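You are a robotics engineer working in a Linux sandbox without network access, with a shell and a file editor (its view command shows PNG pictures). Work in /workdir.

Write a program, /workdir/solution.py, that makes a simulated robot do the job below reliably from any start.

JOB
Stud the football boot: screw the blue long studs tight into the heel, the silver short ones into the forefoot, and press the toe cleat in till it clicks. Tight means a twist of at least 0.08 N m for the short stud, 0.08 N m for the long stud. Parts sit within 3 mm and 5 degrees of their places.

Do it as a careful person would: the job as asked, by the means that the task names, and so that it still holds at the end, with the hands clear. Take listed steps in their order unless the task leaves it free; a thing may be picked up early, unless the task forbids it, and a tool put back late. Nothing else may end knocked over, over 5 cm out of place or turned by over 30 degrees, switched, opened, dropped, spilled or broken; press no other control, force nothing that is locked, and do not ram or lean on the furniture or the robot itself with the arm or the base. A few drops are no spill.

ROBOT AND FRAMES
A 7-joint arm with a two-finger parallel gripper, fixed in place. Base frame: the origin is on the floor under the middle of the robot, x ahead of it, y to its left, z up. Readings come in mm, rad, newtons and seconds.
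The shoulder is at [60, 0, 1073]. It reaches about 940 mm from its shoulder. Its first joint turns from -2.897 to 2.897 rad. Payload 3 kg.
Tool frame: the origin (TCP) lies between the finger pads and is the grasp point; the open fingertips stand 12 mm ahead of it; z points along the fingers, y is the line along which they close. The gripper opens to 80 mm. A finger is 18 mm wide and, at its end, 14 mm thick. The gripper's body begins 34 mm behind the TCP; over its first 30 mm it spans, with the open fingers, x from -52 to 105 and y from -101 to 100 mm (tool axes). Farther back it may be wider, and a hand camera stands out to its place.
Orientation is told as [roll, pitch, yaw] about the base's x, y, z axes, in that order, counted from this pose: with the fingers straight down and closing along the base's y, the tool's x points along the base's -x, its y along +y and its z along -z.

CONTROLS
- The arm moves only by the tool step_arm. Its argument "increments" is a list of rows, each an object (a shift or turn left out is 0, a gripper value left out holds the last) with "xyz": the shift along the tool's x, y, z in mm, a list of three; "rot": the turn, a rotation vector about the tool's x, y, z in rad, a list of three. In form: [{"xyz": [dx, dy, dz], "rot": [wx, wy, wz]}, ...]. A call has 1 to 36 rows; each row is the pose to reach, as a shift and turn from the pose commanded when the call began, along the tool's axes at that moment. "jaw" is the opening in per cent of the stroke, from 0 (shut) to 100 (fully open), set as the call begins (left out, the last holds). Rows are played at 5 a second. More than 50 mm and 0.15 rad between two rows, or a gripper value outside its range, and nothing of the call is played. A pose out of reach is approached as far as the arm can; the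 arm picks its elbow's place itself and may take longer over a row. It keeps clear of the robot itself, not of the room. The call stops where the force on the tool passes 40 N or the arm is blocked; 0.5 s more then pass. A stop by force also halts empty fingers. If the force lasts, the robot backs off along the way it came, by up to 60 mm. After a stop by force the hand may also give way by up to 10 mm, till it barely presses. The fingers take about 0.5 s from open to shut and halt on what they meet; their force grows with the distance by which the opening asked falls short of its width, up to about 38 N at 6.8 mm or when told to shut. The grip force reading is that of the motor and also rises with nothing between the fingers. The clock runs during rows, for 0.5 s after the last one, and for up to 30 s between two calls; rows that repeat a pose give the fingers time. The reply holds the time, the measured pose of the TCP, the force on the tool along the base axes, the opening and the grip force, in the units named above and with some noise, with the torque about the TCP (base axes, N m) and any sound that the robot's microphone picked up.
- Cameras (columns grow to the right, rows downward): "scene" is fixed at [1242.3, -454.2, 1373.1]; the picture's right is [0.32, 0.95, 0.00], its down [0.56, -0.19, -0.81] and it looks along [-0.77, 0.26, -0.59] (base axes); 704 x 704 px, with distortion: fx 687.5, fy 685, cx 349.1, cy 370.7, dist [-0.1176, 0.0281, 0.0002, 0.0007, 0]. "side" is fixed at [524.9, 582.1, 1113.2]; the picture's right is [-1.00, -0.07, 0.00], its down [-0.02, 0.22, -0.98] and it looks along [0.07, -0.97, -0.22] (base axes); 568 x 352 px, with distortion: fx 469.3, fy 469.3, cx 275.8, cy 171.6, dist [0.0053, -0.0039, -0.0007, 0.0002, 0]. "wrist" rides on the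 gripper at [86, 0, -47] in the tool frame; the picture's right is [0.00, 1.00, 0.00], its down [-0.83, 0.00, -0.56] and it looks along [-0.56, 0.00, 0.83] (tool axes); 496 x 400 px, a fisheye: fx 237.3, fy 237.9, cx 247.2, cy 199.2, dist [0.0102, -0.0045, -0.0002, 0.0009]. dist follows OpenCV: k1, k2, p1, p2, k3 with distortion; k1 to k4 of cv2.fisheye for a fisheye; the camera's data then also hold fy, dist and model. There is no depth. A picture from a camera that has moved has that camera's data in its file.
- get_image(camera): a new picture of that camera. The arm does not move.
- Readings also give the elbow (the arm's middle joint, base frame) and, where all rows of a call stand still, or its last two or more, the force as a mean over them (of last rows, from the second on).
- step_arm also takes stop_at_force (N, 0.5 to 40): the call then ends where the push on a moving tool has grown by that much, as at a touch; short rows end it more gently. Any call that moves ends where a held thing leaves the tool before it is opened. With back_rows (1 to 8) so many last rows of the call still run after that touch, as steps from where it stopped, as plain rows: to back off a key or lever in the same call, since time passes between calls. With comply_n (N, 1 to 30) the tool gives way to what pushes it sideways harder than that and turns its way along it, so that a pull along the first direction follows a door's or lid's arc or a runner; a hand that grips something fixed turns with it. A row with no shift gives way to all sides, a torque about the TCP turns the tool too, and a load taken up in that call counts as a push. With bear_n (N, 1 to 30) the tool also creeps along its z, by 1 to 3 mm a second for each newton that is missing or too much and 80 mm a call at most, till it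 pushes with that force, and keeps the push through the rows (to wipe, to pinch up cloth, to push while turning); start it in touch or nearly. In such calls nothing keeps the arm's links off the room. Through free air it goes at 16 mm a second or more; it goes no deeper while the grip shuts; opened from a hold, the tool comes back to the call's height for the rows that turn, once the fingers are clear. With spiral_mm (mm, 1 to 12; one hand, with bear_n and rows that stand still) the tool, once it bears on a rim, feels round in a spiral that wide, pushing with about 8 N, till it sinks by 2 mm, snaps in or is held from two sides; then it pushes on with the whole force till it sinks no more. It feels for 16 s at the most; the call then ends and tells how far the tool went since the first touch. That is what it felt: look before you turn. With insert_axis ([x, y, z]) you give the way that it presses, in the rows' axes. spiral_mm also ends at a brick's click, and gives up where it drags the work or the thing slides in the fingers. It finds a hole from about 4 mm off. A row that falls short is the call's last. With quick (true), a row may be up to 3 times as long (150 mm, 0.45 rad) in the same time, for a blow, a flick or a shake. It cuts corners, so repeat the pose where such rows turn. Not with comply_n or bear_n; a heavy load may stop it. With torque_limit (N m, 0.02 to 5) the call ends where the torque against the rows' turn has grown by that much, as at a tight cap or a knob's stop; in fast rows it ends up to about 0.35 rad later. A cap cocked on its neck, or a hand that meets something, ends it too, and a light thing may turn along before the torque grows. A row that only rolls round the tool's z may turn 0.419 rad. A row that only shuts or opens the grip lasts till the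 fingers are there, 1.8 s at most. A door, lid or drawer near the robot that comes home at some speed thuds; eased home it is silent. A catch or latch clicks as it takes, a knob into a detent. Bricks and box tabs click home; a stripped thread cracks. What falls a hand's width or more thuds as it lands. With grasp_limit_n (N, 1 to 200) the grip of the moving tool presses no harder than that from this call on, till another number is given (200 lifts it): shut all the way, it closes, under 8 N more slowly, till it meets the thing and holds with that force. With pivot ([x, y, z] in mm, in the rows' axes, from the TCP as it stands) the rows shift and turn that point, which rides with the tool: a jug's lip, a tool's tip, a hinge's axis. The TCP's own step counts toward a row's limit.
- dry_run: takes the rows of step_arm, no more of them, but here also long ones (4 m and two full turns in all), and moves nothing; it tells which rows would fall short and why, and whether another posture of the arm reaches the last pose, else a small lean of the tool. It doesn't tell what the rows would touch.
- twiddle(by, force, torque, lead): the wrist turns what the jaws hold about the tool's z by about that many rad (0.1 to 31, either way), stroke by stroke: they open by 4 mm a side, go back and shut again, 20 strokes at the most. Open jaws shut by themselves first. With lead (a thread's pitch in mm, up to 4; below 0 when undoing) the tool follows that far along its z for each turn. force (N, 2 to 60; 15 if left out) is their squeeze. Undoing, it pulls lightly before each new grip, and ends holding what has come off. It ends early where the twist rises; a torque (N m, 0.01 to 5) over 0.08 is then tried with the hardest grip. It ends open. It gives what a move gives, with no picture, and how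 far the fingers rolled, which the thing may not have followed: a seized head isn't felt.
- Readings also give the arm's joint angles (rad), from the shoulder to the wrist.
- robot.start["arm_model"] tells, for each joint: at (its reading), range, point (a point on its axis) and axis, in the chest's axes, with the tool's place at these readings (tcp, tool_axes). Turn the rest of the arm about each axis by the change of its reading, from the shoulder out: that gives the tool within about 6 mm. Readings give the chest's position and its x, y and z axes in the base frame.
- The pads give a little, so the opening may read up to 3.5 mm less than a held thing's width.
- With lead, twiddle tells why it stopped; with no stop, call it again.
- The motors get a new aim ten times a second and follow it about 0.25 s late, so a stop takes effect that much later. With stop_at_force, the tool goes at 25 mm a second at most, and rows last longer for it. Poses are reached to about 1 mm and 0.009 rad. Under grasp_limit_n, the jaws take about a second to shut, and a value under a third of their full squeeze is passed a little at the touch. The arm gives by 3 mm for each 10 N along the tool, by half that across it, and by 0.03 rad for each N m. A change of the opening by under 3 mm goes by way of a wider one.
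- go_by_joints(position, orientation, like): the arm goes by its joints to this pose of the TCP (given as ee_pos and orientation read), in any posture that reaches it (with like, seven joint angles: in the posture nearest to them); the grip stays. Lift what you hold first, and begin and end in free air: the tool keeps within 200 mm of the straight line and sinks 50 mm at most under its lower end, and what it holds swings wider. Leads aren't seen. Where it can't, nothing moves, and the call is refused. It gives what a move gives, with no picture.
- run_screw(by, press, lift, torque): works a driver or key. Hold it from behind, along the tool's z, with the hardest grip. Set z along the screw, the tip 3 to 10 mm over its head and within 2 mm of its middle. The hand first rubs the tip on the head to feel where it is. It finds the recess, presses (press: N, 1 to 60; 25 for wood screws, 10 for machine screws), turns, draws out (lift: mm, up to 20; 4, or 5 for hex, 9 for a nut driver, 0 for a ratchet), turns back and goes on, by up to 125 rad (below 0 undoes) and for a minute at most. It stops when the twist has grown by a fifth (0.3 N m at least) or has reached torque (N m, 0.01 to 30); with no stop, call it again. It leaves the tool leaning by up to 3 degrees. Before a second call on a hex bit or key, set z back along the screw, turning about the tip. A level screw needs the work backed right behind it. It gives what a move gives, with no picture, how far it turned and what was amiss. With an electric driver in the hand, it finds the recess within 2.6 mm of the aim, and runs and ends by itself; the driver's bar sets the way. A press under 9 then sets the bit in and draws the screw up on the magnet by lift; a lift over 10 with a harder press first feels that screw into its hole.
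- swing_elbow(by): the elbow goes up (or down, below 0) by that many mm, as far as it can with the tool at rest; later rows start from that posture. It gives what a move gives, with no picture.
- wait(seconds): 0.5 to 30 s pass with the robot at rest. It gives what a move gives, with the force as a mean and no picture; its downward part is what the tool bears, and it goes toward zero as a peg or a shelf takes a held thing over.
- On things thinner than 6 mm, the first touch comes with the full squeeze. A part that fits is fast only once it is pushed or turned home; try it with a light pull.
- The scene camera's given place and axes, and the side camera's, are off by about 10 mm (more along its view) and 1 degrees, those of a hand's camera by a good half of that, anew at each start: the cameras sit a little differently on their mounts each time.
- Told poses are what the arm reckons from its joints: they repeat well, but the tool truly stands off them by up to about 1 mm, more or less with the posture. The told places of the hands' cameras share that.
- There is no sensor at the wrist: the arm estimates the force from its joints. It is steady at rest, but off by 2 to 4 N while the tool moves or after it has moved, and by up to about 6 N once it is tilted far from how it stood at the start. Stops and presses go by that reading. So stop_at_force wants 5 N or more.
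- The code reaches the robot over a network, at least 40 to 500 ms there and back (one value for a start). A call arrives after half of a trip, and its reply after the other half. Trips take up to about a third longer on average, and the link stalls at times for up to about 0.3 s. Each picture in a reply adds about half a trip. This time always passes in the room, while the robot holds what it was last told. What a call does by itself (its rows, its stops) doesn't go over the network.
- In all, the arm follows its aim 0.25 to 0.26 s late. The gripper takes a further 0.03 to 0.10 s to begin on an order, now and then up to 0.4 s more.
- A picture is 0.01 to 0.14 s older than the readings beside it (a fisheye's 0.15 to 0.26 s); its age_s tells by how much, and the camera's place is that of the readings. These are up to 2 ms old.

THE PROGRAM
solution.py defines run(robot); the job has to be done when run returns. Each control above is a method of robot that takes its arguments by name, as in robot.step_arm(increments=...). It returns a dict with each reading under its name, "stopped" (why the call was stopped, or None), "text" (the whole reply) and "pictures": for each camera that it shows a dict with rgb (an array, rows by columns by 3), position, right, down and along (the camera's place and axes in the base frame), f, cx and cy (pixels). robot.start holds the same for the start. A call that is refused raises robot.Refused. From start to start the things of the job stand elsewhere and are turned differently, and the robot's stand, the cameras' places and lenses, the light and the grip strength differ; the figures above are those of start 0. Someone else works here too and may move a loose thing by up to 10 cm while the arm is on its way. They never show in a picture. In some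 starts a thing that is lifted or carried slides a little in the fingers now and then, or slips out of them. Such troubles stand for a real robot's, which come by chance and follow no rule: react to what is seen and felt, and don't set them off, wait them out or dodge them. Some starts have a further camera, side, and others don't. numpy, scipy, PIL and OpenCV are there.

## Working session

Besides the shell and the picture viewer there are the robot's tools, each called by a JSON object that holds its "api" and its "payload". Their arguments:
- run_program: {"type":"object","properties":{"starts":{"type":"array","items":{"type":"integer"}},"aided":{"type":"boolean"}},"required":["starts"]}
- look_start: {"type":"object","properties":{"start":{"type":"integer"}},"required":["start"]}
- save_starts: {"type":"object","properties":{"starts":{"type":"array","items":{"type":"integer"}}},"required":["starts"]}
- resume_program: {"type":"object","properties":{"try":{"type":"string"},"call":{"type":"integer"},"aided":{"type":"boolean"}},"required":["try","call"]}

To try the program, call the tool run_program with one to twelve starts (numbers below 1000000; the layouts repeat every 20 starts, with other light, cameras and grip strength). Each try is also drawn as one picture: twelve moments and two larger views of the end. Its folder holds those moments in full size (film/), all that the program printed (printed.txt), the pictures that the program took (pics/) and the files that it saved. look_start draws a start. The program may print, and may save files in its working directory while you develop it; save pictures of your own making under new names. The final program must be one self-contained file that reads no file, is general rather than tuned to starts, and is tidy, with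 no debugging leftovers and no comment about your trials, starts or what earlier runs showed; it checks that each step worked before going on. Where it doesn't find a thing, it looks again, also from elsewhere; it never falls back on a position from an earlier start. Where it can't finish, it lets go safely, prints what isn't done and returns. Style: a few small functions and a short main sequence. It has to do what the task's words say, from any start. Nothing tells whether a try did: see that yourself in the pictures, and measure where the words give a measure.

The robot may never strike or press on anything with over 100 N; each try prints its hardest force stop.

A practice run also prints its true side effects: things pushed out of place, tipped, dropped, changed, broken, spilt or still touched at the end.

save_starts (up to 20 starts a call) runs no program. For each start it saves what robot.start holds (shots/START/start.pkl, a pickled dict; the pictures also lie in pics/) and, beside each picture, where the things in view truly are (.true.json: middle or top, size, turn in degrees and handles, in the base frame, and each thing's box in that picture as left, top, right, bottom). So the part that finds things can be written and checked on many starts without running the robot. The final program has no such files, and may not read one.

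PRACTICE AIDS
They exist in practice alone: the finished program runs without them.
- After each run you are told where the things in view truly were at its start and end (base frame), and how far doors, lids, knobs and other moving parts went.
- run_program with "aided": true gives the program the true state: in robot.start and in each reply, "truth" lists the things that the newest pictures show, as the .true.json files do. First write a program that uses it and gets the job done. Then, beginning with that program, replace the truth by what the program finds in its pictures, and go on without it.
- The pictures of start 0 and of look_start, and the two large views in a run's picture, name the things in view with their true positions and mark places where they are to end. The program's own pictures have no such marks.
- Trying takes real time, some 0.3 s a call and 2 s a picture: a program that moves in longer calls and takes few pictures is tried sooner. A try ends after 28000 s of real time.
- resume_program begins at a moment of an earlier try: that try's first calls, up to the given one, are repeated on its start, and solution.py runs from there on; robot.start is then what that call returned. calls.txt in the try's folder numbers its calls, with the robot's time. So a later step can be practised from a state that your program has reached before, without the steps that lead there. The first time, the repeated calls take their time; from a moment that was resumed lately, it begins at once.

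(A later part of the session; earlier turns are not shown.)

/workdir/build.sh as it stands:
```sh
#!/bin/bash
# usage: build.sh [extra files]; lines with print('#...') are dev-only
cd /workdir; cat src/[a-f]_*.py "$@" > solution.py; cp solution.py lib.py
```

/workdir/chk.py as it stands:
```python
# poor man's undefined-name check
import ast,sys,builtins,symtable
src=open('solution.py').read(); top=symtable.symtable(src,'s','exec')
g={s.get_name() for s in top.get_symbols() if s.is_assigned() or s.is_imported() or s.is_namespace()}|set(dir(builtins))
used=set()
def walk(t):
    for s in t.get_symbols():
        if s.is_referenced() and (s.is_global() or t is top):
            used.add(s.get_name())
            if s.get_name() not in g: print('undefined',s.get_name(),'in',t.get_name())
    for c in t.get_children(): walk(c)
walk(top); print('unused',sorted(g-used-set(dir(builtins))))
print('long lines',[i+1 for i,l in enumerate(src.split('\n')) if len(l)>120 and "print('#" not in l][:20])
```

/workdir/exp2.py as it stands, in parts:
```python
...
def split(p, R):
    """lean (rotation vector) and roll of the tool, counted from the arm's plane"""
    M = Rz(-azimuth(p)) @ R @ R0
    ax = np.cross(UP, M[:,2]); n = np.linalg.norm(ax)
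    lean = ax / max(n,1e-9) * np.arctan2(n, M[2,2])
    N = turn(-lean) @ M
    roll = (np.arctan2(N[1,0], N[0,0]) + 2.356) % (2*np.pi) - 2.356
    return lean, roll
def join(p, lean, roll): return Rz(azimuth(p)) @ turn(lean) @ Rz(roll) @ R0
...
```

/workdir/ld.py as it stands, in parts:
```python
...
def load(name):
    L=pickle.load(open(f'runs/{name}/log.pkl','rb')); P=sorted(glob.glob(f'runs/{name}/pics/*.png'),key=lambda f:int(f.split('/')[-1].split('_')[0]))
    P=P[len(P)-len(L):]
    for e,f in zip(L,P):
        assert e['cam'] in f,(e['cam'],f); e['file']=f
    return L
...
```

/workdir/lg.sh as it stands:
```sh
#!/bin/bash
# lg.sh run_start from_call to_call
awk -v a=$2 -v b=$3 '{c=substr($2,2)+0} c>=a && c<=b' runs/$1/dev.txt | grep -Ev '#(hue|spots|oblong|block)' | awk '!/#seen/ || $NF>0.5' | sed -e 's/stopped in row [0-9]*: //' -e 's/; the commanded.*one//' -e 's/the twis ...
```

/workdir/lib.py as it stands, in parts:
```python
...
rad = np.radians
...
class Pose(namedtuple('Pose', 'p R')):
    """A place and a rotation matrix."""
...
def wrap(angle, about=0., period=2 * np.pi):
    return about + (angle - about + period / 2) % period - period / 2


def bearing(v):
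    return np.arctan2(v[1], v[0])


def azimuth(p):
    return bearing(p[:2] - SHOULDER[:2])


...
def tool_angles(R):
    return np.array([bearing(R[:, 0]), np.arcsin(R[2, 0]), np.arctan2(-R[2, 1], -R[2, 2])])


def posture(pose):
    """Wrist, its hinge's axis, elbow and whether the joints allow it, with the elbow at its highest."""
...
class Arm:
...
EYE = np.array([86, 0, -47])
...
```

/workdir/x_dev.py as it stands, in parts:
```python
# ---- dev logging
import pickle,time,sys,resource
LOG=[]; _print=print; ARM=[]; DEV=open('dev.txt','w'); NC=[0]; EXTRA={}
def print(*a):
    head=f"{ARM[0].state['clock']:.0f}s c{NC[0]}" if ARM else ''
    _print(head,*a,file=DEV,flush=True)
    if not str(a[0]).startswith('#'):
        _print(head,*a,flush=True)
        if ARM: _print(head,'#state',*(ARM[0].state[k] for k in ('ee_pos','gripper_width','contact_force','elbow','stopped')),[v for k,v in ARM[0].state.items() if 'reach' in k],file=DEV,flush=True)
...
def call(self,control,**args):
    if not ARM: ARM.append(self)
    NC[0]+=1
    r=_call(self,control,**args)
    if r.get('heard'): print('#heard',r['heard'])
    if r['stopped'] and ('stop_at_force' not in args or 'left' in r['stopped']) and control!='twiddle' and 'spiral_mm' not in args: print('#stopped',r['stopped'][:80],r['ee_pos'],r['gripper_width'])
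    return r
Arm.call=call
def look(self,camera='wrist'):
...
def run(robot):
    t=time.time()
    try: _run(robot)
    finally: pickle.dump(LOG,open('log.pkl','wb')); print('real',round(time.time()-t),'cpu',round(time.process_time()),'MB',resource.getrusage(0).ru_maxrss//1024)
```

View /workdir/runs/036_start178/film.png

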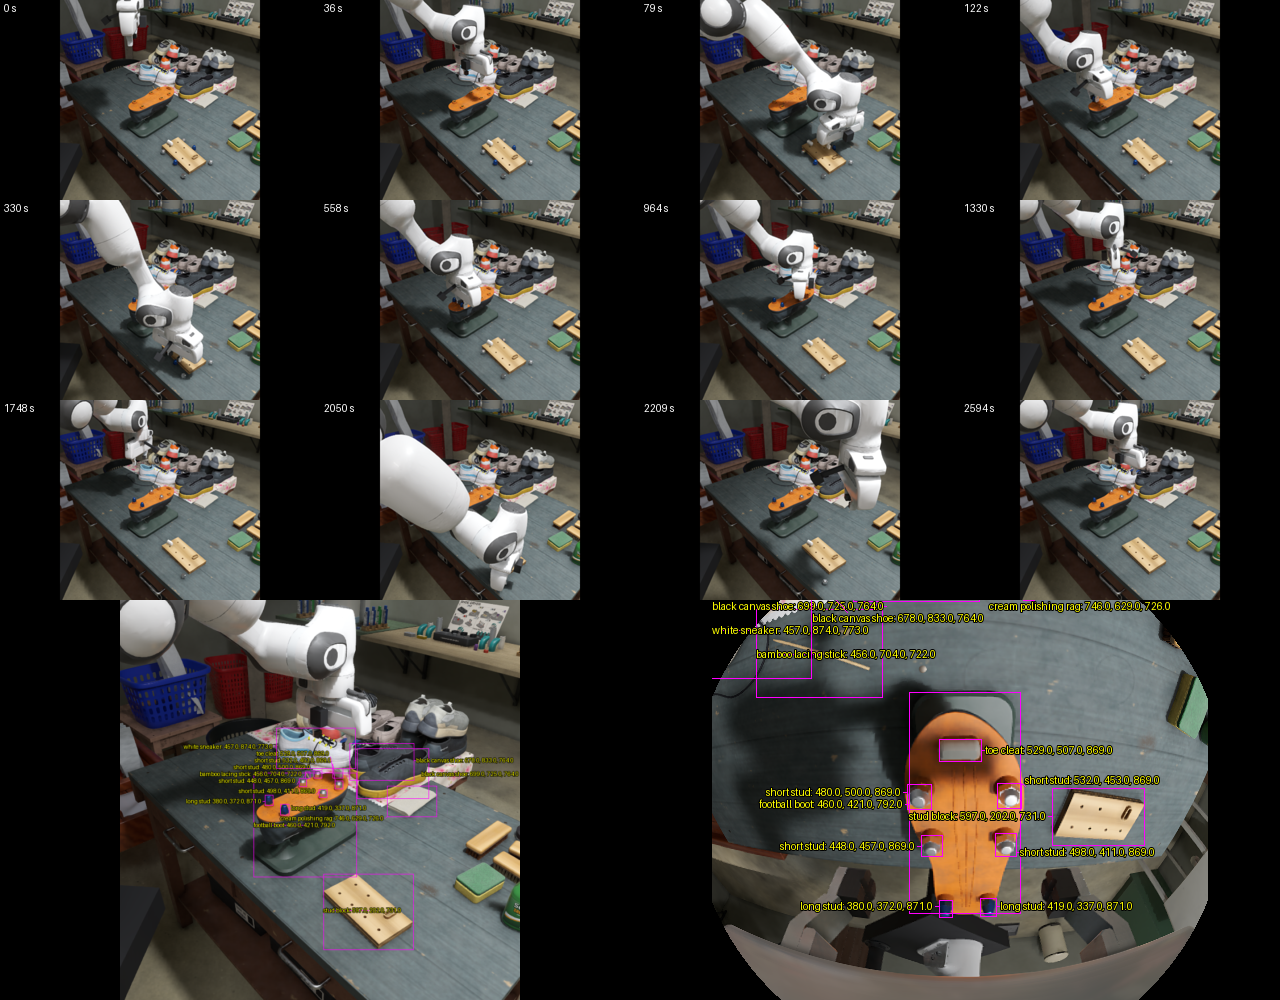

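```bash
cd /workdir && python3 - <<'E'
s=open('x_dev.py').read()
s=s.replace("""    if r['stopped'] and ('stop_at_force' not in args or 'left' in r['stopped']) and control!='twiddle' and 'spiral_mm' not in args:""","""    if r['stopped'] and (('stop_at_force' not in args or 'left' in r['stopped']) and control!='twiddle' and 'spiral_mm' not in args or '40 N' in r['stopped']):""")
s=s.replace("""    return r
Arm.call=call""","""    TRACE.append((NC[0],control,{k:v for k,v in args.items()},{k:v for k,v in r.items() if k not in ('pictures','truth','text')},[f.name for f in traceback.extract_stack()[-7:-1]]))
    return r
Arm.call=call""")
s=s.replace("import pickle,time,sys,resource","import pickle,time,sys,resource,traceback\nTRACE=[]")
s=s.replace("pickle.dump(LOG,open('log.pkl','wb'));","pickle.dump(LOG,open('log.pkl','wb')); pickle.dump(TRACE,open('trace.pkl','wb'));")
open('x_dev.py','w').write(s)
E
./build.sh x_dev.py; cat src/[a-f]_*.py > lib.py; python3 chk.py | head -2
```

```text
unused ['_']
long lines [1194, 1202, 1210, 1215, 1220]
```

{"api": "run_program", "payload": {"starts": [178,177,166,161,165], "aided": true}}

```text
start 178: the program ran to its end; ended at 2077 s after 555 calls; force stops 0; side effects: none; picture: runs/037_start178/film.png
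truly, at the start (base frame, mm): football boot middle [460.0, 421.0, 792.0], turned 48.0 degrees; short stud middle [515.0, 209.0, 729.0], turned -168.0 degrees; short stud middle [703.0, 163.0, 729.0], turned -57.0 degrees; short stud middle [603.0, 282.0, 729.0], turned 1.0 degrees; short stud middle [594.0, 94.0, 729.0], turned -119.0 degrees; long stud middle [643.0, 237.0, 732.0], turned -120.0 degrees; long stud middle [564.0, 155.0, 732.0], turned -67.0 degrees; toe cleat middle [542.0, 246.0, 746.0], turned -131.0 degrees
truly, at the end (base frame, mm): football boot middle [460.0, 421.0, 792.0], turned 48.0 degrees; short stud middle [498.0, 412.0, 869.0], turned 12.0 degrees; short stud middle [447.0, 457.0, 869.0], turned -174.0 degrees; short stud middle [480.0, 500.0, 869.0], turned -39.0 degrees; short stud middle [532.0, 454.0, 869.0], turned -47.0 degrees; long stud middle [380.0, 372.0, 871.0], turned -101.0 degrees; long stud middle [419.0, 337.0, 871.0], turned 134.0 degrees; toe cleat middle [529.0, 508.0, 869.0], turned -132.0 degrees; bamboo lacing stick middle [456.0, 704.0, 722.0], turned 110.0 degrees; cream polishing rag middle [746.0, 629.0, 726.0], its own corners [[672.0, 591.0, 723.0], [674.0, 592.0, 729.0], [771.0, 705.0, 729.0], [767.0, 706.0, 723.0]], 55% lying open; black canvas shoe middle [699.0, 725.0, 764.0], turned -146.0 degrees; stud block middle [597.0, 202.0, 731.0], turned -51.0 degrees; black canvas shoe middle [678.0, 833.0, 764.0], turned 39.0 degrees; white sneaker middle [457.0, 874.0, 773.0], turned -9.0 degrees
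truly, parts that move: shoe cleaner spray trigger turns from 0 (shut) to 20 (open) degrees: -0 at the start, -0 to -0 on the way, -0 at the end
1143s c261 Setback: the fingers met something on their way to the short stud.
1222s c296 Setback: the hand met something or lost what it held.
2075s c554 The boot is studded.
2077s c555 real 2413 cpu 242 MB 202

start 177: the program ran to its end; ended at 2403 s after 637 calls; force stops 0; side effects: none; picture: runs/037_start177/film.png
truly, at the start (base frame, mm): football boot middle [374.0, 641.0, 792.0], turned 41.0 degrees; short stud middle [496.0, 403.0, 729.0], turned 174.0 degrees; short stud middle [700.0, 370.0, 729.0], turned -127.0 degrees; short stud middle [706.0, 349.0, 729.0], turned 132.0 degrees; short stud middle [690.0, 239.0, 728.0], turned 93.0 degrees; long stud middle [612.0, 245.0, 732.0], turned 99.0 degrees; long stud middle [528.0, 413.0, 732.0], turned -177.0 degrees; toe cleat middle [594.0, 434.0, 730.0], turned -128.0 degrees; stud block middle [601.0, 346.0, 731.0], turned -45.0 degrees
truly, at the end (base frame, mm): football boot middle [373.0, 641.0, 792.0], turned 41.0 degrees; short stud middle [449.0, 664.0, 869.0], turned 88.0 degrees; short stud middle [404.0, 717.0, 869.0], turned 94.0 degrees; short stud middle [366.0, 678.0, 869.0], turned 36.0 degrees; short stud middle [410.0, 627.0, 869.0], turned 151.0 degrees; long stud middle [289.0, 602.0, 871.0], turned 99.0 degrees; long stud middle [323.0, 562.0, 871.0], turned 156.0 degrees; toe cleat middle [453.0, 718.0, 869.0], turned 41.0 degrees; bamboo lacing stick middle [456.0, 845.0, 722.0], turned 110.0 degrees; black canvas shoe middle [699.0, 866.0, 764.0], turned -146.0 degrees; cream polishing rag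 middle [746.0, 770.0, 726.0], its own corners [[672.0, 733.0, 723.0], [674.0, 733.0, 729.0], [771.0, 847.0, 729.0], [767.0, 847.0, 723.0]], 55% lying open; white sneaker middle [457.0, 1015.0, 773.0], turned -9.0 degrees; striped lace middle [411.0, 1043.0, 750.0]; black canvas shoe middle [678.0, 975.0, 764.0], turned 39.0 degrees; stud block middle [601.0, 346.0, 731.0], turned -45.0 degrees
truly, parts that move: shoe cleaner spray trigger turns from 0 (shut) to 20 (open) degrees: -0 at the start, -0 to -0 on the way, -0 at the end
2401s c636 The boot is studded.
2403s c637 real 2849 cpu 285 MB 196

start 166: the program ran to its end; ended at 1729 s after 364 calls; force stops 0; side effects: none; picture: runs/037_start166/film.png
truly, at the start (base frame, mm): football boot middle [26.0, 728.0, 792.0], turned 38.0 degrees; short stud middle [280.0, 658.0, 729.0], turned 110.0 degrees; short stud middle [394.0, 607.0, 729.0], turned -8.0 degrees; short stud middle [400.0, 648.0, 740.0], turned 0.0 degrees; short stud middle [477.0, 675.0, 729.0], turned 72.0 degrees; long stud middle [304.0, 601.0, 728.0], turned -97.0 degrees; long stud middle [475.0, 616.0, 732.0], turned 177.0 degrees; toe cleat middle [425.0, 692.0, 747.0], turned 0.0 degrees
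truly, at the end (base frame, mm): football boot middle [27.0, 728.0, 792.0], turned 38.0 degrees; short stud middle [21.0, 765.0, 869.0], turned 4.0 degrees; short stud middle [103.0, 748.0, 869.0], turned -2.0 degrees; short stud middle [60.0, 802.0, 869.0], turned -120.0 degrees; short stud middle [62.0, 712.0, 869.0], turned 1.0 degrees; long stud middle [-60.0, 693.0, 871.0], turned 70.0 degrees; long stud middle [-27.0, 652.0, 871.0], turned -53.0 degrees; toe cleat middle [109.0, 801.0, 869.0], turned 39.0 degrees; bamboo lacing stick middle [-75.0, 920.0, 722.0], turned 155.0 degrees; stud block middle [379.0, 670.0, 731.0], turned 0.0 degrees; cream polishing rag middle [183.0, 1072.0, 726.0], its own corners [[157.0, 993.0, 723.0], [158.0, 995.0, 729.0], [146.0, 1144.0, 729.0], [144.0, 1142.0, 723.0]], 55% lying open; black canvas shoe middle [81.0, 1107.0, 764.0], turned -101.0 degrees; sponge middle [500.0, 900.0, 736.0]
truly, parts that move: shoe cleaner spray trigger turns from 0 (shut) to 20 (open) degrees: -0 at the start, -0 to -0 on the way, -0 at the end
1726s c363 The boot is studded.
1728s c364 real 2128 cpu 113 MB 195

start 161: the program ran to its end; ended at 2254 s after 578 calls; force stops 1, the hardest at 40 N; side effects: none; picture: runs/037_start161/film.png
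truly, at the start (base frame, mm): football boot middle [414.0, 445.0, 792.0], turned 71.0 degrees; short stud middle [553.0, 292.0, 729.0], turned 55.0 degrees; short stud middle [494.0, 237.0, 729.0], turned 45.0 degrees; short stud middle [703.0, 209.0, 729.0], turned -125.0 degrees; short stud middle [590.0, 137.0, 729.0], turned 29.0 degrees; long stud middle [617.0, 102.0, 732.0], turned -95.0 degrees; long stud middle [668.0, 118.0, 728.0], turned 62.0 degrees; toe cleat middle [662.0, 230.0, 730.0], turned -43.0 degrees
truly, at the end (base frame, mm): football boot middle [414.0, 445.0, 792.0], turned 71.0 degrees; short stud middle [402.0, 526.0, 869.0], turned 87.0 degrees; short stud middle [468.0, 504.0, 869.0], turned -99.0 degrees; short stud middle [453.0, 452.0, 869.0], turned -100.0 degrees; short stud middle [389.0, 474.0, 869.0], turned -34.0 degrees; long stud middle [360.0, 369.0, 871.0], turned -99.0 degrees; long stud middle [410.0, 352.0, 871.0], turned -44.0 degrees; toe cleat middle [444.0, 552.0, 869.0], turned -109.0 degrees; bamboo lacing stick middle [456.0, 704.0, 722.0], turned 110.0 degrees; black canvas shoe middle [699.0, 725.0, 764.0], turned -146.0 degrees; white sneaker middle [456.0, 874.0, 773.0], turned -9.0 degrees; cream polishing rag middle [746.0, 629.0, 726.0], its own corners [[672.0, 592.0, 723.0], [674.0, 592.0, 729.0], [771.0, 705.0, 729.0], [767.0, 706.0, 723.0]], 55% lying open; striped lace middle [411.0, 902.0, 750.0]; stud block middle [601.0, 205.0, 731.0], turned -45.0 degrees; black canvas shoe middle [678.0, 833.0, 764.0], turned 39.0 degrees
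truly, parts that move: shoe cleaner spray trigger turns from 0 (shut) to 20 (open) degrees: -0 at the start, -0 to -0 on the way, -0 at the end
2251s c577 The boot is studded.
2254s c578 real 2657 cpu 219 MB 205

start 165: the program ran to its end; ended at 2150 s after 560 calls; force stops 0; side effects: none; picture: runs/037_start165/film.png
truly, at the start (base frame, mm): football boot middle [280.0, 630.0, 794.0], turned -96.0 degrees; short stud middle [480.0, 322.0, 729.0], turned -177.0 degrees; short stud middle [335.0, 334.0, 729.0], turned -82.0 degrees; short stud middle [308.0, 360.0, 729.0], turned 117.0 degrees; short stud middle [408.0, 441.0, 729.0], turned -3.0 degrees; long stud middle [361.0, 464.0, 732.0], turned 170.0 degrees; long stud middle [400.0, 247.0, 732.0], turned 87.0 degrees; toe cleat middle [434.0, 382.0, 746.0], turned 28.0 degrees; shoe cleaner spray trigger middle [665.0, 338.0, 900.0], turned to -0.0 degrees (shut 0.0, open 20.0)
truly, at the end (base frame, mm): football boot middle [281.0, 630.0, 792.0], turned -97.0 degrees; short stud middle [241.0, 561.0, 869.0], turned -141.0 degrees; short stud middle [312.0, 608.0, 869.0], turned -69.0 degrees; short stud middle [245.0, 615.0, 869.0], turned 45.0 degrees; short stud middle [310.0, 553.0, 869.0], turned -145.0 degrees; long stud middle [318.0, 716.0, 871.0], turned -140.0 degrees; long stud middle [265.0, 722.0, 871.0], turned -136.0 degrees; toe cleat middle [274.0, 519.0, 869.0], turned -96.0 degrees; stud block middle [389.0, 365.0, 731.0], turned -40.0 degrees; bamboo lacing stick middle [229.0, 841.0, 722.0], turned 116.0 degrees; shoe cleaner spray trigger middle [665.0, 338.0, 900.0], turned to -0.0 degrees (shut 0.0, open 20.0); cream polishing rag middle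 [534.0, 770.0, 726.0], its own corners [[460.0, 733.0, 723.0], [462.0, 733.0, 729.0], [559.0, 847.0, 729.0], [555.0, 847.0, 723.0]], 55% lying open; sponge middle [636.0, 424.0, 736.0]
truly, parts that move: shoe cleaner spray trigger turns from 0 (shut) to 20 (open) degrees: -0 at the start, -0 to -0 on the way, -0 at the end
1722s c435 Setback: something lies where the short stud was to be put down.
1724s c437 Setback: the hand met something or lost what it held.
2148s c559 The boot is studded.
2150s c560 real 2601 cpu 264 MB 206
```

```bash
cd /workdir; grep -H "#stopped" runs/037*/dev.txt | cut -c10-200; python3 - <<'E'
import pickle,glob,numpy as np
for d in sorted(glob.glob('runs/037*')):
    T=pickle.load(open(d+'/trace.pkl','rb'))
    print(d,len(T))
    for n,c,a,r,st in T:
        k=[k for k in r if 'reach' in k or 'short' in k]
        if k: print('  ',n,c,len(a.get('increments',[])),[r[x] for x in k],r['ee_pos'],np.round(r['joint angles'],2).tolist(),st[-5:-1])
E
```

```text
start161/dev.txt:1188s c321 #stopped stopped in row 1: the force on the tool passed its limit at 40 N (the readings a [726.5, 111.3, 733.6] 17.7
start165/dev.txt:1724s c437 #stopped stopped in row 2: the held thing left the tool; the commanded pose is now the me [455.6, 235.6, 771.6] 0.0
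start178/dev.txt:1222s c296 #stopped stopped in row 18: the arm was blocked (forearm on something outside); the comma [665.9, 309.7, 766.0] 17.6
runs/037_start161 454
   4 swing_elbow 0 ['row 1'] [628.7, -112.5, 1073.8] [-0.13, 0.09, -0.07, 1.94, 0.01, 1.1, -0.0] ['run', 'persist', '<lambda>', '__init__']
   7 swing_elbow 0 ['row 1'] [389.4, 411.3, 1059.6] [0.42, -0.05, 0.47, 2.16, 0.03, 1.03, -0.02] ['persist', '<lambda>', '__init__', 'calibrate']
   29 swing_elbow 0 ['row 1'] [557.0, 189.1, 1059.3] [-0.17, -0.04, 0.53, 2.14, 0.02, 1.03, -0.02] ['persist', '<lambda>', '__init__', 'find_block']
   40 swing_elbow 0 ['row 1'] [639.9, 124.4, 789.0] [-0.14, 0.63, 0.34, 2.03, -0.38, 0.55, -2.52] ['locate', 'search', 'inspect', 'look_round']
   108 swing_elbow 0 ['row 1'] [681.8, 70.9, 788.6] [0.36, 0.68, -0.25, 1.9, 0.27, 0.59, 1.53] ['locate', 'search', 'inspect', 'look_round']
   128 swing_elbow 0 ['row 1'] [658.3, 102.6, 790.1] [-0.24, 0.67, 0.4, 1.97, -0.45, 0.59, -2.47] ['locate', 'search', 'inspect', 'look_round']
   173 swing_elbow 0 ['row 1'] [566.7, 132.1, 789.6] [-0.09, 0.48, 0.31, 2.28, -0.35, 0.42, -2.88] ['locate', 'search', 'inspect', 'look_round']
   256 swing_elbow 0 ['row 1'] [743.7, 131.8, 818.4] [0.25, 0.78, -0.07, 1.59, 0.07, 0.78, 1.68] ['locate', 'search', 'inspect', 'look_round']
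   262 swing_elbow 0 ['row 1'] [718.0, 159.8, 882.2] [0.08, 0.62, 0.19, 1.69, -0.14, 0.85, -2.69] ['locate', 'search', 'inspect', 'look_round']
   289 swing_elbow 0 ['row 1'] [727.3, 86.0, 789.0] [0.37, 0.79, -0.26, 1.69, 0.28, 0.7, 1.54] ['locate', 'search', 'inspect', 'look_round']
   308 swing_elbow 0 ['row 1'] [703.5, 116.6, 789.6] [-0.16, 0.77, 0.37, 1.77, -0.4, 0.68, -2.53] ['locate', 'search', 'inspect', 'look_round']
   452 swing_elbow 0 ['row 1'] [562.0, 188.1, 1059.7] [0.39, -0.02, -0.03, 2.12, 0.0, 1.04, 0.0] ['fetch', 'locate', 'survey', 'find_block']
   495 swing_elbow 0 ['row 1'] [472.0, 188.2, 768.3] [1.0, 0.46, -0.47, 2.49, 0.12, 0.28, 1.76] ['fetch', 'take', 'take', 'approach']
runs/037_start165 430
   4 swing_elbow 0 ['row 1'] [596.5, 220.1, 1073.1] [0.38, 0.09, 0.01, 1.95, 0.0, 1.1, 0.0] ['run', 'persist', '<lambda>', '__init__']
   7 swing_elbow 0 ['row 1'] [268.7, 605.4, 1059.1] [0.86, 0.32, 0.43, 1.71, -0.14, 1.14, 0.09] ['persist', '<lambda>', '__init__', 'calibrate']
   29 swing_elbow 0 ['row 1'] [365.3, 347.4, 1059.8] [0.21, -0.3, 0.61, 2.37, 0.2, 1.03, -0.16] ['persist', '<lambda>', '__init__', 'find_block']
   102 swing_elbow 0 ['row 1'] [294.9, 703.1, 932.3] [0.95, 0.8, 0.42, 1.3, -0.33, 1.12, -2.25] ['<lambda>', 'fit', 'look_at_seat', 'look_round']
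   147 swing_elbow 0 ['row 1'] [243.4, 706.8, 930.9] [0.99, 0.76, 0.45, 1.38, -0.35, 1.08, -2.24] ['<lambda>', 'fit', 'look_at_seat', 'look_round']
   272 swing_elbow 0 ['row 1'] [392.6, 421.7, 789.5] [0.44, 0.53, 0.42, 2.23, -0.48, 0.47, -2.81] ['locate', 'search', 'inspect', 'look_round']
   283 swing_elbow 0 ['row 1'] [283.0, 313.6, 753.4] [0.27, 0.45, 0.53, 2.58, 0.9, 0.42, -2.62] ['fit', 'fetch', 'set_down', 'approach']
   298 swing_elbow 0 ['row 1'] [284.8, 315.5, 769.8] [2.2, 0.64, -0.92, 2.63, -0.01, 0.35, 2.02] ['fetch', 'take', 'take', 'approach']
   364 swing_elbow 0 ['row 1'] [365.3, 347.3, 1059.5] [0.27, -0.28, 0.56, 2.36, 0.17, 1.03, -0.14] ['fetch', 'locate', 'survey', 'find_block']
   387 swing_elbow 0 ['row 1'] [414.5, 368.9, 805.6] [0.25, 0.46, 0.5, 2.33, -0.48, 0.46, -2.81] ['locate', 'search', 'inspect', 'look_round']
   421 swing_elbow 0 ['row 1'] [453.1, 236.1, 752.7] [0.28, 0.48, 0.21, 2.4, 1.49, 0.41, -2.6] ['fetch', 'take', 'take', 'approach']
   443 swing_elbow 0 ['row 1'] [559.7, 293.8, 1073.0] [0.61, 0.09, -0.08, 1.95, 0.01, 1.1, -0.01] ['survey', 'find_block', 'search_patch', 'clear']
   446 swing_elbow 0 ['row 1'] [365.2, 346.4, 1060.4] [0.75, -0.24, 0.09, 2.37, 0.02, 1.02, -0.02] ['<lambda>', 'recover', 'survey', 'find_block']
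runs/037_start166 284
   4 swing_elbow 0 ['row 1'] [42.1, 579.6, 1073.4] [1.68, 0.09, -0.08, 1.94, 0.01, 1.1, -0.0] ['run', 'persist', '<lambda>', '__init__']
   7 swing_elbow 0 ['row 1'] [17.4, 705.0, 1060.0] [1.66, 0.51, -0.04, 1.37, 0.02, 1.25, -0.0] ['persist', '<lambda>', '__init__', 'calibrate']
   29 swing_elbow 0 ['row 1'] [357.0, 647.6, 1060.1] [1.24, 0.54, -0.13, 1.34, 0.07, 1.27, -0.04] ['persist', '<lambda>', '__init__', 'find_block']
   56 swing_elbow 0 ['row 1'] [278.7, 575.5, 752.4] [1.62, 0.81, -0.26, 1.87, -1.2, 0.79, -0.65] ['fit', 'fetch', 'set_down', 'approach']
   103 swing_elbow 0 ['row 1'] [-57.4, 669.1, 930.0] [1.44, 0.57, 0.36, 1.66, -0.24, 0.95, -3.0] ['<lambda>', 'fit', 'look_at_seat', 'look_round']
   111 swing_elbow 0 ['row 1'] [498.7, 606.5, 789.2] [1.09, 1.01, -0.21, 1.25, 0.23, 0.9, 1.25] ['locate', 'search', 'inspect', 'look_round']
   143 swing_elbow 0 ['row 1'] [-41.6, 632.0, 930.0] [1.21, 0.5, 0.58, 1.84, -0.34, 0.9, -2.2] ['<lambda>', 'fit', 'look_at_seat', 'look_round']
   183 swing_elbow 0 ['row 1'] [4.4, 746.0, 930.6] [1.62, 0.78, 0.04, 1.27, -0.03, 1.1, -2.41] ['<lambda>', 'fit', 'look_at_seat', 'look_round']
   191 swing_elbow 0 ['row 1'] [495.6, 659.6, 789.2] [1.15, 1.25, -0.33, 0.83, 0.35, 1.11, 1.6] ['locate', 'search', 'inspect', 'look_round']
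   249 swing_elbow 0 ['row 1'] [44.8, 694.1, 930.0] [1.2, 0.65, 0.48, 1.58, -0.35, 1.0, -2.22] ['<lambda>', 'fit', 'look_at_seat', 'look_round']
   297 swing_elbow 0 ['row 1'] [374.0, 592.6, 789.5] [1.0, 0.76, 0.09, 1.71, -0.1, 0.67, -2.72] ['locate', 'search', 'inspect', 'look_round']
   332 swing_elbow 0 ['row 1'] [100.4, 723.6, 930.1] [1.37, 0.7, 0.19, 1.42, -0.14, 1.03, -3.07] ['<lambda>', 'fit', 'look_at_seat', 'look_round']
runs/037_start177 511
   4 swing_elbow 0 ['row 1'] [479.6, 400.4, 1073.1] [0.79, 0.09, -0.03, 1.95, 0.0, 1.1, -0.0] ['run', 'persist', '<lambda>', '__init__']
   7 swing_elbow 0 ['row 1'] [364.3, 647.9, 1060.5] [1.06, 0.56, 0.1, 1.3, -0.05, 1.29, 0.03] ['persist', '<lambda>', '__init__', 'calibrate']
   29 swing_elbow 0 ['row 1'] [561.0, 362.3, 1060.1] [0.57, 0.22, 0.06, 1.8, -0.02, 1.12, 0.01] ['persist', '<lambda>', '__init__', 'find_block']
   101 swing_elbow 0 ['row 1'] [492.4, 441.6, 789.1] [0.58, 0.66, 0.22, 1.93, -0.23, 0.58, -2.99] ['locate', 'search', 'inspect', 'look_round']
   107 swing_elbow 0 ['row 1'] [534.7, 452.6, 789.5] [1.08, 0.77, -0.34, 1.76, 0.38, 0.68, 0.78] ['locate', 'search', 'inspect', 'look_round']
   202 swing_elbow 0 ['row 1'] [736.5, 238.3, 761.5] [0.62, 0.95, -0.28, 1.52, -0.19, 0.62, 1.51] ['fetch', 'take', 'take', 'approach']
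   219 swing_elbow 0 ['row 1'] [711.9, 227.0, 789.5] [0.18, 0.82, 0.18, 1.6, -0.18, 0.73, -3.04] ['locate', 'search', 'inspect', 'look_round']
   225 swing_elbow 0 ['row 1'] [746.9, 212.5, 788.9] [0.43, 0.91, -0.17, 1.44, 0.18, 0.81, 1.26] ['locate', 'search', 'inspect', 'look_round']
   229 swing_elbow 0 ['row 1'] [734.7, 234.6, 751.5] [0.09, 1.06, 0.3, 1.29, -0.17, 0.96, -2.25] ['fetch', 'take', 'take', 'approach']
   286 swing_elbow 0 ['row 1'] [341.4, 668.1, 929.6] [0.84, 0.74, 0.44, 1.41, -0.34, 1.06, -2.24] ['<lambda>', 'fit', 'look_at_seat', 'look_round']
   353 swing_elbow 0 ['row 1'] [385.0, 619.1, 929.9] [0.7, 0.67, 0.49, 1.55, -0.35, 1.02, -2.22] ['<lambda>', 'fit', 'look_at_seat', 'look_round']
   370 swing_elbow 0 ['row 1'] [695.8, 372.1, 835.7] [0.86, 0.83, -0.35, 1.59, -0.08, 0.57, 1.07] ['fetch', 'take', 'take', 'approach']
   392 swing_elbow 0 ['row 1'] [625.3, 429.6, 788.5] [0.65, 0.87, -0.0, 1.5, 0.0, 0.77, -3.14] ['locate', 'search', 'inspect', 'look_round']
   396 swing_elbow 0 ['row 1'] [640.5, 446.1, 770.9] [0.82, 0.93, -0.13, 1.53, -0.78, 0.57, 1.77] ['fetch', 'take', 'take', 'approach']
   416 swing_elbow 0 ['row 1'] [563.1, 494.8, 789.4] [0.53, 0.89, 0.3, 1.51, -0.32, 0.79, -2.61] ['locate', 'search', 'inspect', 'look_round']
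   471 swing_elbow 0 ['row 1'] [489.2, 407.3, 752.7] [1.37, 0.79, -0.53, 2.02, -0.44, 0.46, 1.99] ['fetch', 'take', 'take', 'approach']
   496 swing_elbow 0 ['row 1'] [462.3, 412.0, 789.8] [0.73, 0.55, 0.07, 2.11, -0.06, 0.48, -3.11] ['locate', 'search', 'inspect', 'look_round']
   508 swing_elbow 0 ['row 1'] [477.1, 431.8, 753.4] [1.26, 0.74, -0.41, 2.02, -0.65, 0.4, -1.15] ['fit', 'fetch', 'set_down', 'approach']
   589 swing_elbow 0 ['row 1'] [592.0, 436.2, 767.2] [0.51, 0.87, 0.2, 1.59, -0.23, 0.7, -3.22] ['fetch', 'take', 'take', 'approach']
   599 swing_elbow 0 ['row 1'] [584.2, 476.1, 751.7] [0.83, 0.95, -0.12, 1.47, 0.14, 0.74, 1.68] ['fit', 'fetch', 'set_down', 'approach']
   612 swing_elbow 0 ['row 1'] [561.7, 466.0, 790.2] [0.45, 0.84, 0.34, 1.62, -0.37, 0.74, -2.57] ['locate', 'search', 'inspect', 'look_round']
runs/037_start178 431
   4 swing_elbow 0 ['row 1'] [440.3, 437.6, 1073.2] [0.84, 0.09, 0.02, 1.95, 0.0, 1.1, -0.01] ['run', 'persist', '<lambda>', '__init__']
   7 swing_elbow 0 ['row 1'] [419.8, 393.1, 1059.7] [0.82, -0.03, 0.01, 2.13, -0.0, 1.04, 0.01] ['persist', '<lambda>', '__init__', 'calibrate']
   29 swing_elbow 0 ['row 1'] [557.7, 194.3, 1060.3] [0.26, -0.03, 0.11, 2.13, 0.0, 1.04, 0.0] ['persist', '<lambda>', '__init__', 'find_block']
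   83 swing_elbow 0 ['row 1'] [540.9, 148.0, 789.9] [0.03, 0.43, 0.23, 2.36, -0.26, 0.37, -2.96] ['locate', 'search', 'inspect', 'look_round']
   186 swing_elbow 0 ['row 1'] [521.0, 183.9, 789.2] [0.6, 0.42, -0.19, 2.38, 0.23, 0.35, 1.53] ['locate', 'search', 'inspect', 'look_round']
   190 swing_elbow 0 ['row 1'] [516.0, 210.6, 767.3] [0.01, 0.52, 0.35, 2.33, -0.5, 0.35, -3.03] ['fetch', 'take', 'take', 'approach']
   232 swing_elbow 0 ['row 1'] [605.0, 285.7, 767.0] [0.2, 0.71, 0.27, 1.92, -0.34, 0.55, -3.12] ['fetch', 'take', 'take', 'approach']
   267 swing_elbow 0 ['row 1'] [557.7, 193.9, 1059.7] [1.17, -0.04, -0.79, 2.13, -0.03, 1.04, 0.02] ['<lambda>', 'recover', 'survey', 'find_block']
   281 swing_elbow 0 ['row 1'] [635.2, 346.4, 789.7] [0.8, 0.79, -0.29, 1.69, 0.31, 0.7, -0.52] ['locate', 'search', 'inspect', 'look_round']
   284 swing_elbow 0 ['row 1'] [635.0, 308.0, 788.9] [0.82, 0.76, -0.35, 1.78, 0.39, 0.67, 1.12] ['locate', 'search', 'inspect', 'look_round']
   312 swing_elbow 0 ['row 1'] [557.1, 194.8, 1060.0] [0.31, -0.03, 0.07, 2.13, -0.0, 1.04, 0.0] ['<lambda>', 'recover', 'survey', 'find_block']
   330 swing_elbow 0 ['row 1'] [627.7, 322.7, 768.4] [0.91, 0.8, -0.38, 1.82, 0.2, 0.52, 1.15] ['fetch', 'take', 'take', 'approach']
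   397 swing_elbow 0 ['row 1'] [549.1, 267.4, 805.9] [0.08, 0.52, 0.39, 2.17, -0.39, 0.52, -0.74] ['locate', 'search', 'inspect', 'look_round']
   400 swing_elbow 0 ['row 1'] [522.5, 240.7, 805.3] [-0.01, 0.46, 0.44, 2.3, -0.45, 0.46, -2.46] ['locate', 'search', 'inspect', 'look_round']
   442 swing_elbow 0 ['row 1'] [596.2, 61.9, 753.4] [-0.14, 0.6, 0.21, 2.18, 1.25, 0.42, -2.36] ['fetch', 'take', 'take', 'approach']
   461 swing_elbow 0 ['row 1'] [597.1, 42.3, 789.2] [0.46, 0.52, -0.34, 2.23, 0.39, 0.45, 1.42] ['locate', 'search', 'inspect', 'look_round']
   494 swing_elbow 0 ['row 1'] [598.4, 68.7, 767.2] [-0.24, 0.58, 0.32, 2.19, -0.44, 0.42, -2.87] ['fetch', 'take', 'take', 'approach']
```

```bash
cd /workdir && grep -E "#grip|#seen|#set down|#tight|#survey|#press" runs/037_start177/dev.txt | sed -e 's/  */ /g' -e 's/short stud/s/g; s/long stud/l/g; s/toe cleat/t/g; s/margin//; s/angles//; s/in hand//' | grep -v "#set down" | cut -d' ' -f2- | cut -c1-130
```

```text
c38 #survey s1.00@705,349 s0.99@493,404 l0.46@610,245 s0.45@686,240 s0.42@597,431 l0.40@524,415 s0.34@697,372 s0.31@586,440 s0.27@
c45 #seen [('l', 0, [610.2, 247.1, 729.5])]
c45 #grip 0.32  3.5  [-115. -0. -0.]  [ 0. -0. 10.] open 26.6 release None
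c68 #tight [15.3, 16.6] 41.0
c84 #seen [('s', 180, [494.2, 404.2, 729.0]), ('l', 0, [525.7, 414.2, 729.5])]
c84 #grip 2.73  1  [-45. 0. -0.]  [-3. 0. 5.] open 23.1 release 0
c108 #seen [('l', 0, [509.0, 458.6, 729.5])]
c108 #grip 0.31  3.5  [-65. 0. -0.]  [ 0. -0. 10.] open 26.2 release None
c130 #tight [15.3, 16.6] 40.9
c146 #seen [('s', 180, [704.2, 349.9, 729.0]), ('s', 122, [697.8, 371.4, 729.0])]
c146 #grip 3.38  3.5  [-95. -10. -0.]  [-0. 0. 7.8] open 28.0 release 48
c172 #seen [('s', 180, [747.5, 259.0, 729.0])]
c172 #grip 3.05  3.5  [95. 52. -0.]  [-1.5 0. 8.5] open 26.3 release -32
c200 #seen [('s', 40, [687.6, 240.0, 728.8]), ('s', 90, [738.0, 236.6, 728.0])]
c200 #grip 2.24  3.5  [129. -20. -0.]  [-0. 0. 7.5] open 28.5 release 30
c226 #seen [('s', 40, [733.0, 235.5, 728.8]), ('s', 40, [687.8, 240.6, 728.8])]
c226 #grip 1.17  3.5  [-30. -10. -0.]  [ 0. -0. 5.6] open 28.5 release 30
c252 #seen [('s', 40, [687.6, 241.0, 728.8]), ('s', 0, [735.3, 234.0, 729.5])]
c252 #grip 0.31  3.5  [-5. 0. -0.]  [ 0. -0. 10.] open 26.3 release None
c277 #tight [15.3, 16.6] 40.7
c294 #seen [('s', 40, [687.6, 240.8, 728.8])]
c294 #grip 1.17  3.5  [159. -10. -0.]  [ 0. -0. 5.6] open 28.5 release 30
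c319 #seen [('s', 0, [688.0, 236.0, 729.5])]
c319 #grip 0.32  3.5  [-15. 0. -0.]  [ 0. -0. 10.] open 26.5 release None
c344 #tight [15.3, 16.4] 41.4
c361 #seen [('t', 0, [592.2, 435.2, 729.5])]
c367 #seen [('s', 122, [697.8, 370.9, 729.0])]
c367 #grip 2.58  3.5  [159. -20. -0.]  [-0. 0. 6.5] open 28.5 release 12
c393 #seen [('s', 90, [645.0, 444.5, 728.0]), ('t', 0, [591.6, 435.3, 729.5])]
c393 #grip 1.64  3.5  [159. -32. -0.]  [-0. -0. 9.] open 28.5 release 52
c422 #seen [('s', 0, [580.8, 503.8, 729.5])]
c422 #grip 0.3  3.5  [-75. 0. -0.]  [ 0. -0. 10.] open 26.0 release None
c446 #tight [15.3, 16.4] 41.3
c462 #seen []
c469 #seen [('s', 180, [493.7, 404.2, 729.0])]
c469 #grip 3.06  3.5  [145. -32. -0.]  [-1.5 -0. 8.8] open 26.2 release 52
c497 #seen [('s', 90, [477.8, 425.0, 728.0])]
c497 #grip 2.24  3.5  [ -3. -20. -0.]  [-0. -0. 7.5] open 28.5 release 30
c522 #seen [('s', 40, [479.0, 429.5, 728.8])]
c522 #grip 1.17  3.5  [-24. -10. -0.]  [-0. -0. 5.6] open 28.5 release 30
c546 #seen [('s', 0, [480.1, 428.5, 729.5])]
c546 #grip 0.33  3.5  [-55. 0. -0.]  [ 0. -0. 10.] open 26.7 release None
c570 #tight [15.3, 16.6] 40.7
c586 #seen [('t', 0, [592.1, 435.3, 729.5])]
c586 #grip 1.14  3.5  [51. 0. -0.]  [-1.5 -0. 5. ] open 37.9 release 0
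c613 #seen [('t', 0, [584.0, 475.0, 729.5])]
c613 #grip 0.3  3.5  [-147. 0. -0.]  [ 0. -0. 10.] open 21.9 release None
c627 #press {'bear_n': 8, 'spiral_mm': 4} snap [452.3 717. 878.9] stopped in row 6: it sank and bears again, or is held from two s
```

```bash
cd /workdir && ./lg.sh 037_start178 245 330 190 | grep -v "#fit"; python3 - <<'E'
import pickle,glob,numpy as np
from lib import *
T=pickle.load(open('runs/037_start178/trace.pkl','rb'))
def P(r): return Pose(np.array(r['ee_pos']),Rotation.from_euler('xyz',r['orientation']).as_matrix() @ np.diag([-1, 1, -1]))
for n,c,a,r,st in T:
    if 286<=n<=299:
        p=P(r); print(n,c,len(a.get('increments',[])),r['ee_pos'],np.degrees(tool_angles(p.R)).round(),np.round(r['joint angles'],2).tolist(),'elbow',np.round(r['elbow']),posture(p)[2].round(),'wrist',posture(p)[0].round(),r['contact_force'],st[-4:-1])
E
```

```text
c245 #set down [ 0.4 0. -1. ] 15.7
c248 #views [(1.3, -30, 300, 790), (1.3, 170, 140, 790), (1.5, 80, 120, 790)]
c255 #seen [('short stud', 40, [620.8, 325.4, 728.8])]
c255 #grip 1.17 margin 3.5 angles [177. -10. -0.] in hand [-0. -0. 5.6] open 28.5 release 30
c261 #lowered True [-2.4 -9.1 11.5]
c261 Setback: the fingers met something on their way to the short stud.
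c261 #state [617.4, 316.3, 745.8] 28.6 [-0.6, 0.9, -3.8] [246.1, 220.3, 1226.0] the arm was blocked (forearm on something outside) []
c276 #survey s0.30@349,242 s0.28@361,233 s0.24@561,414 s0.21@854,209 s0.21@538,435^ s0.44@619,327 s0.27@547,243 s0.26@595,94 s0.24@637,181 s0.21@398,194
c276 #views [(1.3, 30, 360, 790), (1.3, -130, 200, 790), (1.3, 130, 100, 790)]
c285 #seen [('short stud', 40, [620.7, 324.7, 728.8])]
c285 #grip 1.17 margin 3.5 angles [ 0. 10. -0.] in hand [ 0. -0. 5.6] open 28.5 release -30
c290 #lowered True [-0.1 0.6 -0.9]
c292 #width 17.6 expected 18.5 force 25.8
c296 #stopped the arm was blocked (forearm on something outside); the comma [665.9, 309.7, 766.0] 17.6
c296 Setback: the hand met something or lost what it held.
c296 #state [665.9, 309.7, 766.0] 17.6 [-1.0, -0.7, -1.6] [243.0, 241.1, 1194.9] the arm was blocked (forearm on something outside) []
c303 #set down [-0.1 -0.4 -0.8] 17.6
c321 #survey s0.30@349,242 s0.28@361,233 s0.24@561,414 s0.21@854,209 s0.21@538,435^ s0.43@629,325 s0.29@547,243 s0.27@638,180 s0.27@594,94 s0.26@531,436^ s0.25@856,209 s0.24@546,399 s0.23@44
c321 #views [(1.3, 30, 360, 790), (1.3, -130, 200, 790), (1.3, 130, 100, 790)]
c328 #seen [('short stud', 40, [628.1, 322.8, 728.8])]
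c328 #grip 1.17 margin 3.5 angles [141. -10. -0.] in hand [ 0. -0. 5.6] open 28.5 release 30
286 step_arm 22 [625.9, 318.7, 767.2] [-81.   0.   0.] [0.35, 0.77, 0.17, 1.78, -0.21, 0.6, -1.08] elbow [ 316.  109. 1244.] [ 302.  136. 1246.] wrist [549. 275. 974.] [0.1, 2.2, 0.1] ['approach', 'travel', 'glide']
287 step_arm 13 [619.5, 324.5, 769.0] [-0. 10.  0.] [0.21, 0.76, 0.31, 1.87, -0.66, 0.46, -2.13] elbow [ 323.   82. 1248.] [ 295.  135. 1256.] wrist [520. 265. 962.] [0.2, 0.5, -0.2] ['approach', 'travel', 'glide']
288 step_arm 1 [619.5, 325.0, 768.9] [-0. 10. -0.] [0.22, 0.76, 0.3, 1.87, -0.67, 0.46, -2.12] elbow [ 323.   84. 1248.] [ 295.  135. 1256.] wrist [520. 265. 962.] [1.5, 0.8, -1.8] ['settle', 'move', 'glide']
289 step_arm 7 [620.2, 323.9, 741.1] [-0. 10. -0.] [0.24, 0.82, 0.27, 1.84, -0.7, 0.42, -2.1] elbow [ 332.   90. 1230.] [ 305.  140. 1238.] wrist [522. 263. 934.] [0.2, 0.0, -1.2] ['take', 'lower', 'touch']
290 step_arm 10 [619.7, 325.3, 733.4] [-0. 10.  0.] [0.25, 0.84, 0.26, 1.83, -0.7, 0.41, -2.09] elbow [ 334.   92. 1225.] [ 308.  142. 1233.] wrist [521. 264. 926.] [-1.3, 0.3, 2.8] ['take', 'lower', 'touch']
291 step_arm 1 [619.7, 325.3, 733.4] [-0. 10.  0.] [0.25, 0.84, 0.26, 1.83, -0.7, 0.41, -2.09] elbow [ 334.   92. 1225.] [ 308.  142. 1233.] wrist [521. 264. 926.] [-1.5, 0.3, 2.6] ['rise', 'move', 'glide']
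292 step_arm 1 [620.0, 325.2, 733.4] [ 0. 10.  0.] [0.25, 0.84, 0.26, 1.83, -0.71, 0.41, -2.09] elbow [ 334.   92. 1225.] [ 308.  142. 1232.] wrist [522. 264. 926.] [0.2, 1.4, 0.0] ['fetch', 'take', 'take']
293 step_arm 1 [619.2, 325.1, 756.8] [-0. 10.  0.] [0.22, 0.79, 0.3, 1.86, -0.68, 0.44, -2.12] elbow [ 328.   85. 1240.] [ 299.  138. 1249.] wrist [520. 265. 950.] [1.4, 1.6, -1.3] ['rise', 'move', 'glide']
295 step_arm 22 [642.2, 316.0, 753.8] [-138.    0.   -0.] [0.52, 0.82, -0.02, 1.71, 0.04, 0.61, -0.26] elbow [ 310.  141. 1228.] [ 313.  137. 1229.] wrist [565. 274. 961.] [-1.3, 0.1, 1.0] ['approach', 'travel', 'glide']
296 step_arm 18 [665.9, 309.7, 766.0] [126. -21.  -2.] [1.08, 0.97, -0.61, 1.68, 0.22, 0.59, 1.45] elbow [ 243.  241. 1195.] [ 311.  145. 1225.] wrist [569. 293. 968.] [-1.0, -0.7, -1.6] ['approach', 'travel', 'glide']
297 step_arm 1 [665.4, 310.0, 789.9] [126. -21.  -2.] [1.09, 0.92, -0.63, 1.7, 0.21, 0.62, 1.44] elbow [ 237.  237. 1211.] [ 303.  141. 1240.] wrist [567. 294. 992.] [-1.8, 0.5, -1.9] ['<lambda>', 'recover', 'let_go']
298 step_arm 22 [640.9, 318.6, 766.9] [-108.   -0.    0.] [0.46, 0.79, 0.04, 1.73, -0.05, 0.62, -0.73] elbow [ 311.  129. 1237.] [ 308.  136. 1238.] wrist [563. 276. 973.] [0.1, -1.4, 0.2] ['approach', 'travel', 'glide']
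299 step_arm 11 [627.9, 323.8, 751.6] [-40.  10.  -0.] [0.43, 0.8, 0.11, 1.77, -0.46, 0.56, -1.55] elbow [ 315.  126. 1234.] [ 304.  144. 1236.] wrist [541. 284. 955.] [-0.2, 0.9, -2.8] ['approach', 'travel', 'glide']
```

```bash
cd /workdir && cat > tr.py <<'E'
import sys,json,glob,numpy as np
from lib import *
def trace(d,around=5):
    calls=[l.split() for l in open(f'runs/{d}/calls.txt')]
    img=[i for i,c in enumerate(calls) if c[-1]=='get_image']
    P=sorted(glob.glob(f'runs/{d}/pics/*.json'),key=lambda f:int(f.split('/')[-1].split('_')[0])); P=P[len(P)-len(img):]
    out=[]
    for i,f in zip(img,P):
        j=json.load(open(f))
        if 'wrist' in f:
            Rc=np.array([j['right'],j['down'],j['along']]).T; R=Rc@np.array([[0,1,0],[-.83,0,-.56],[-.56,0,.83]]); p=np.array(j['position'])-R@EYE
            out.append((i+1,calls[i][1],f.split('/')[-1][:3],p.round().tolist(),round(np.degrees(wrap(bearing(R[:,0])-azimuth(p),rad(220))))))
        else: out.append((i+1,calls[i][1],'SCENE'))
    S=[k for k,o in enumerate(out) if o[2]=='SCENE'][2:]
    for k in S:
        print(d,'scene at call',out[k][0],out[k][1]); 
        for o in out[k-around:k]: print('    ',o)
        print('     calls:',' '.join(f'{c[-1][:5]}@{c[1]}' for c in calls[out[k-1][0]:out[k][0]]))
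for d in sys.argv[1:]: trace(d,2)
E
python3 tr.py 036_start166 036_start177 036_start178
```

```text
036_start166 scene at call 362 1714.6
     (341, '1661.9', '390', [448.0, 687.0, 805.0], 102)
     (351, '1693.4', '400', [107.0, 803.0, 904.0], 222)
     calls: step_@1695.3 step_@1699.6 step_@1701.6 step_@1704.1 step_@1706.6 step_@1709.1 step_@1710.4 step_@1711.5 step_@1712.9 step_@1714.2 get_i@1714.6
036_start177 scene at call 85 328.6
     (80, '311.6', '102', [499.0, 422.0, 789.0], 298)
     (83, '318.7', '105', [550.0, 415.0, 788.0], 142)
     calls: step_@328.3 get_i@328.6
036_start177 scene at call 284 952.0
     (269, '917.5', '308', [481.0, 455.0, 788.0], 219)
     (271, '922.3', '310', [454.0, 427.0, 789.0], 318)
     calls: step_@933.7 swing@935.2 step_@936.2 step_@937.6 step_@940.5 step_@941.6 step_@942.8 step_@944.0 step_@947.1 step_@948.3 step_@949.5 step_@951.7 get_i@952.0
036_start177 scene at call 686 2470.1
     (656, '2411.4', '711', [655.0, 459.0, 788.0], 141)
     (667, '2435.6', '722', [449.0, 717.0, 901.0], 249)
     calls: step_@2437.2 step_@2441.0 step_@2442.7 step_@2445.1 step_@2447.5 step_@2449.3 step_@2451.1 step_@2455.0 step_@2456.0 step_@2457.0 step_@2458.4 step_@2461.7 step_@2462.8 step_@2464.0 step_@2465.2 step_@2466.4 step_@2467.6 step_@2469.8 get_i@2470.1
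036_start177 scene at call 736 2591.7
     (712, '2533.1', '767', [610.0, 443.0, 789.0], 360)
     (725, '2569.7', '780', [450.0, 717.0, 901.0], 250)
     calls: step_@2571.2 step_@2575.0 step_@2579.5 step_@2581.9 step_@2584.3 step_@2586.3 step_@2587.7 step_@2588.9 step_@2590.1 step_@2591.3 get_i@2591.7
036_start178 scene at call 288 1329.7
     (284, '1323.5', '325', [481.0, 527.0, 929.0], 218)
     (286, '1327.8', '327', [455.0, 498.0, 930.0], 319)
     calls: step_@1329.6 get_i@1329.7
036_start178 scene at call 562 2056.8
     (552, '2026.1', '600', [620.0, 54.0, 788.0], 142)
     (556, '2034.5', '604', [583.0, 89.0, 788.0], 297)
     calls: step_@2049.6 step_@2052.5 step_@2053.5 step_@2054.6 step_@2056.7 get_i@2056.8
036_start178 scene at call 641 2209.3
     (610, '2153.9', '659', [620.0, 55.0, 789.0], 142)
     (622, '2179.7', '672', [537.0, 446.0, 901.0], 179)
     calls: step_@2180.8 step_@2182.5 step_@2187.6 step_@2188.5 swing@2190.6 step_@2191.5 step_@2192.4 step_@2193.7 step_@2196.4 step_@2197.3 step_@2198.6 step_@2199.6 step_@2200.5 step_@2201.6 step_@2203.9 go_by@2207.3 step_@2208.2 swing@2209.2 get_i@2209.3
```

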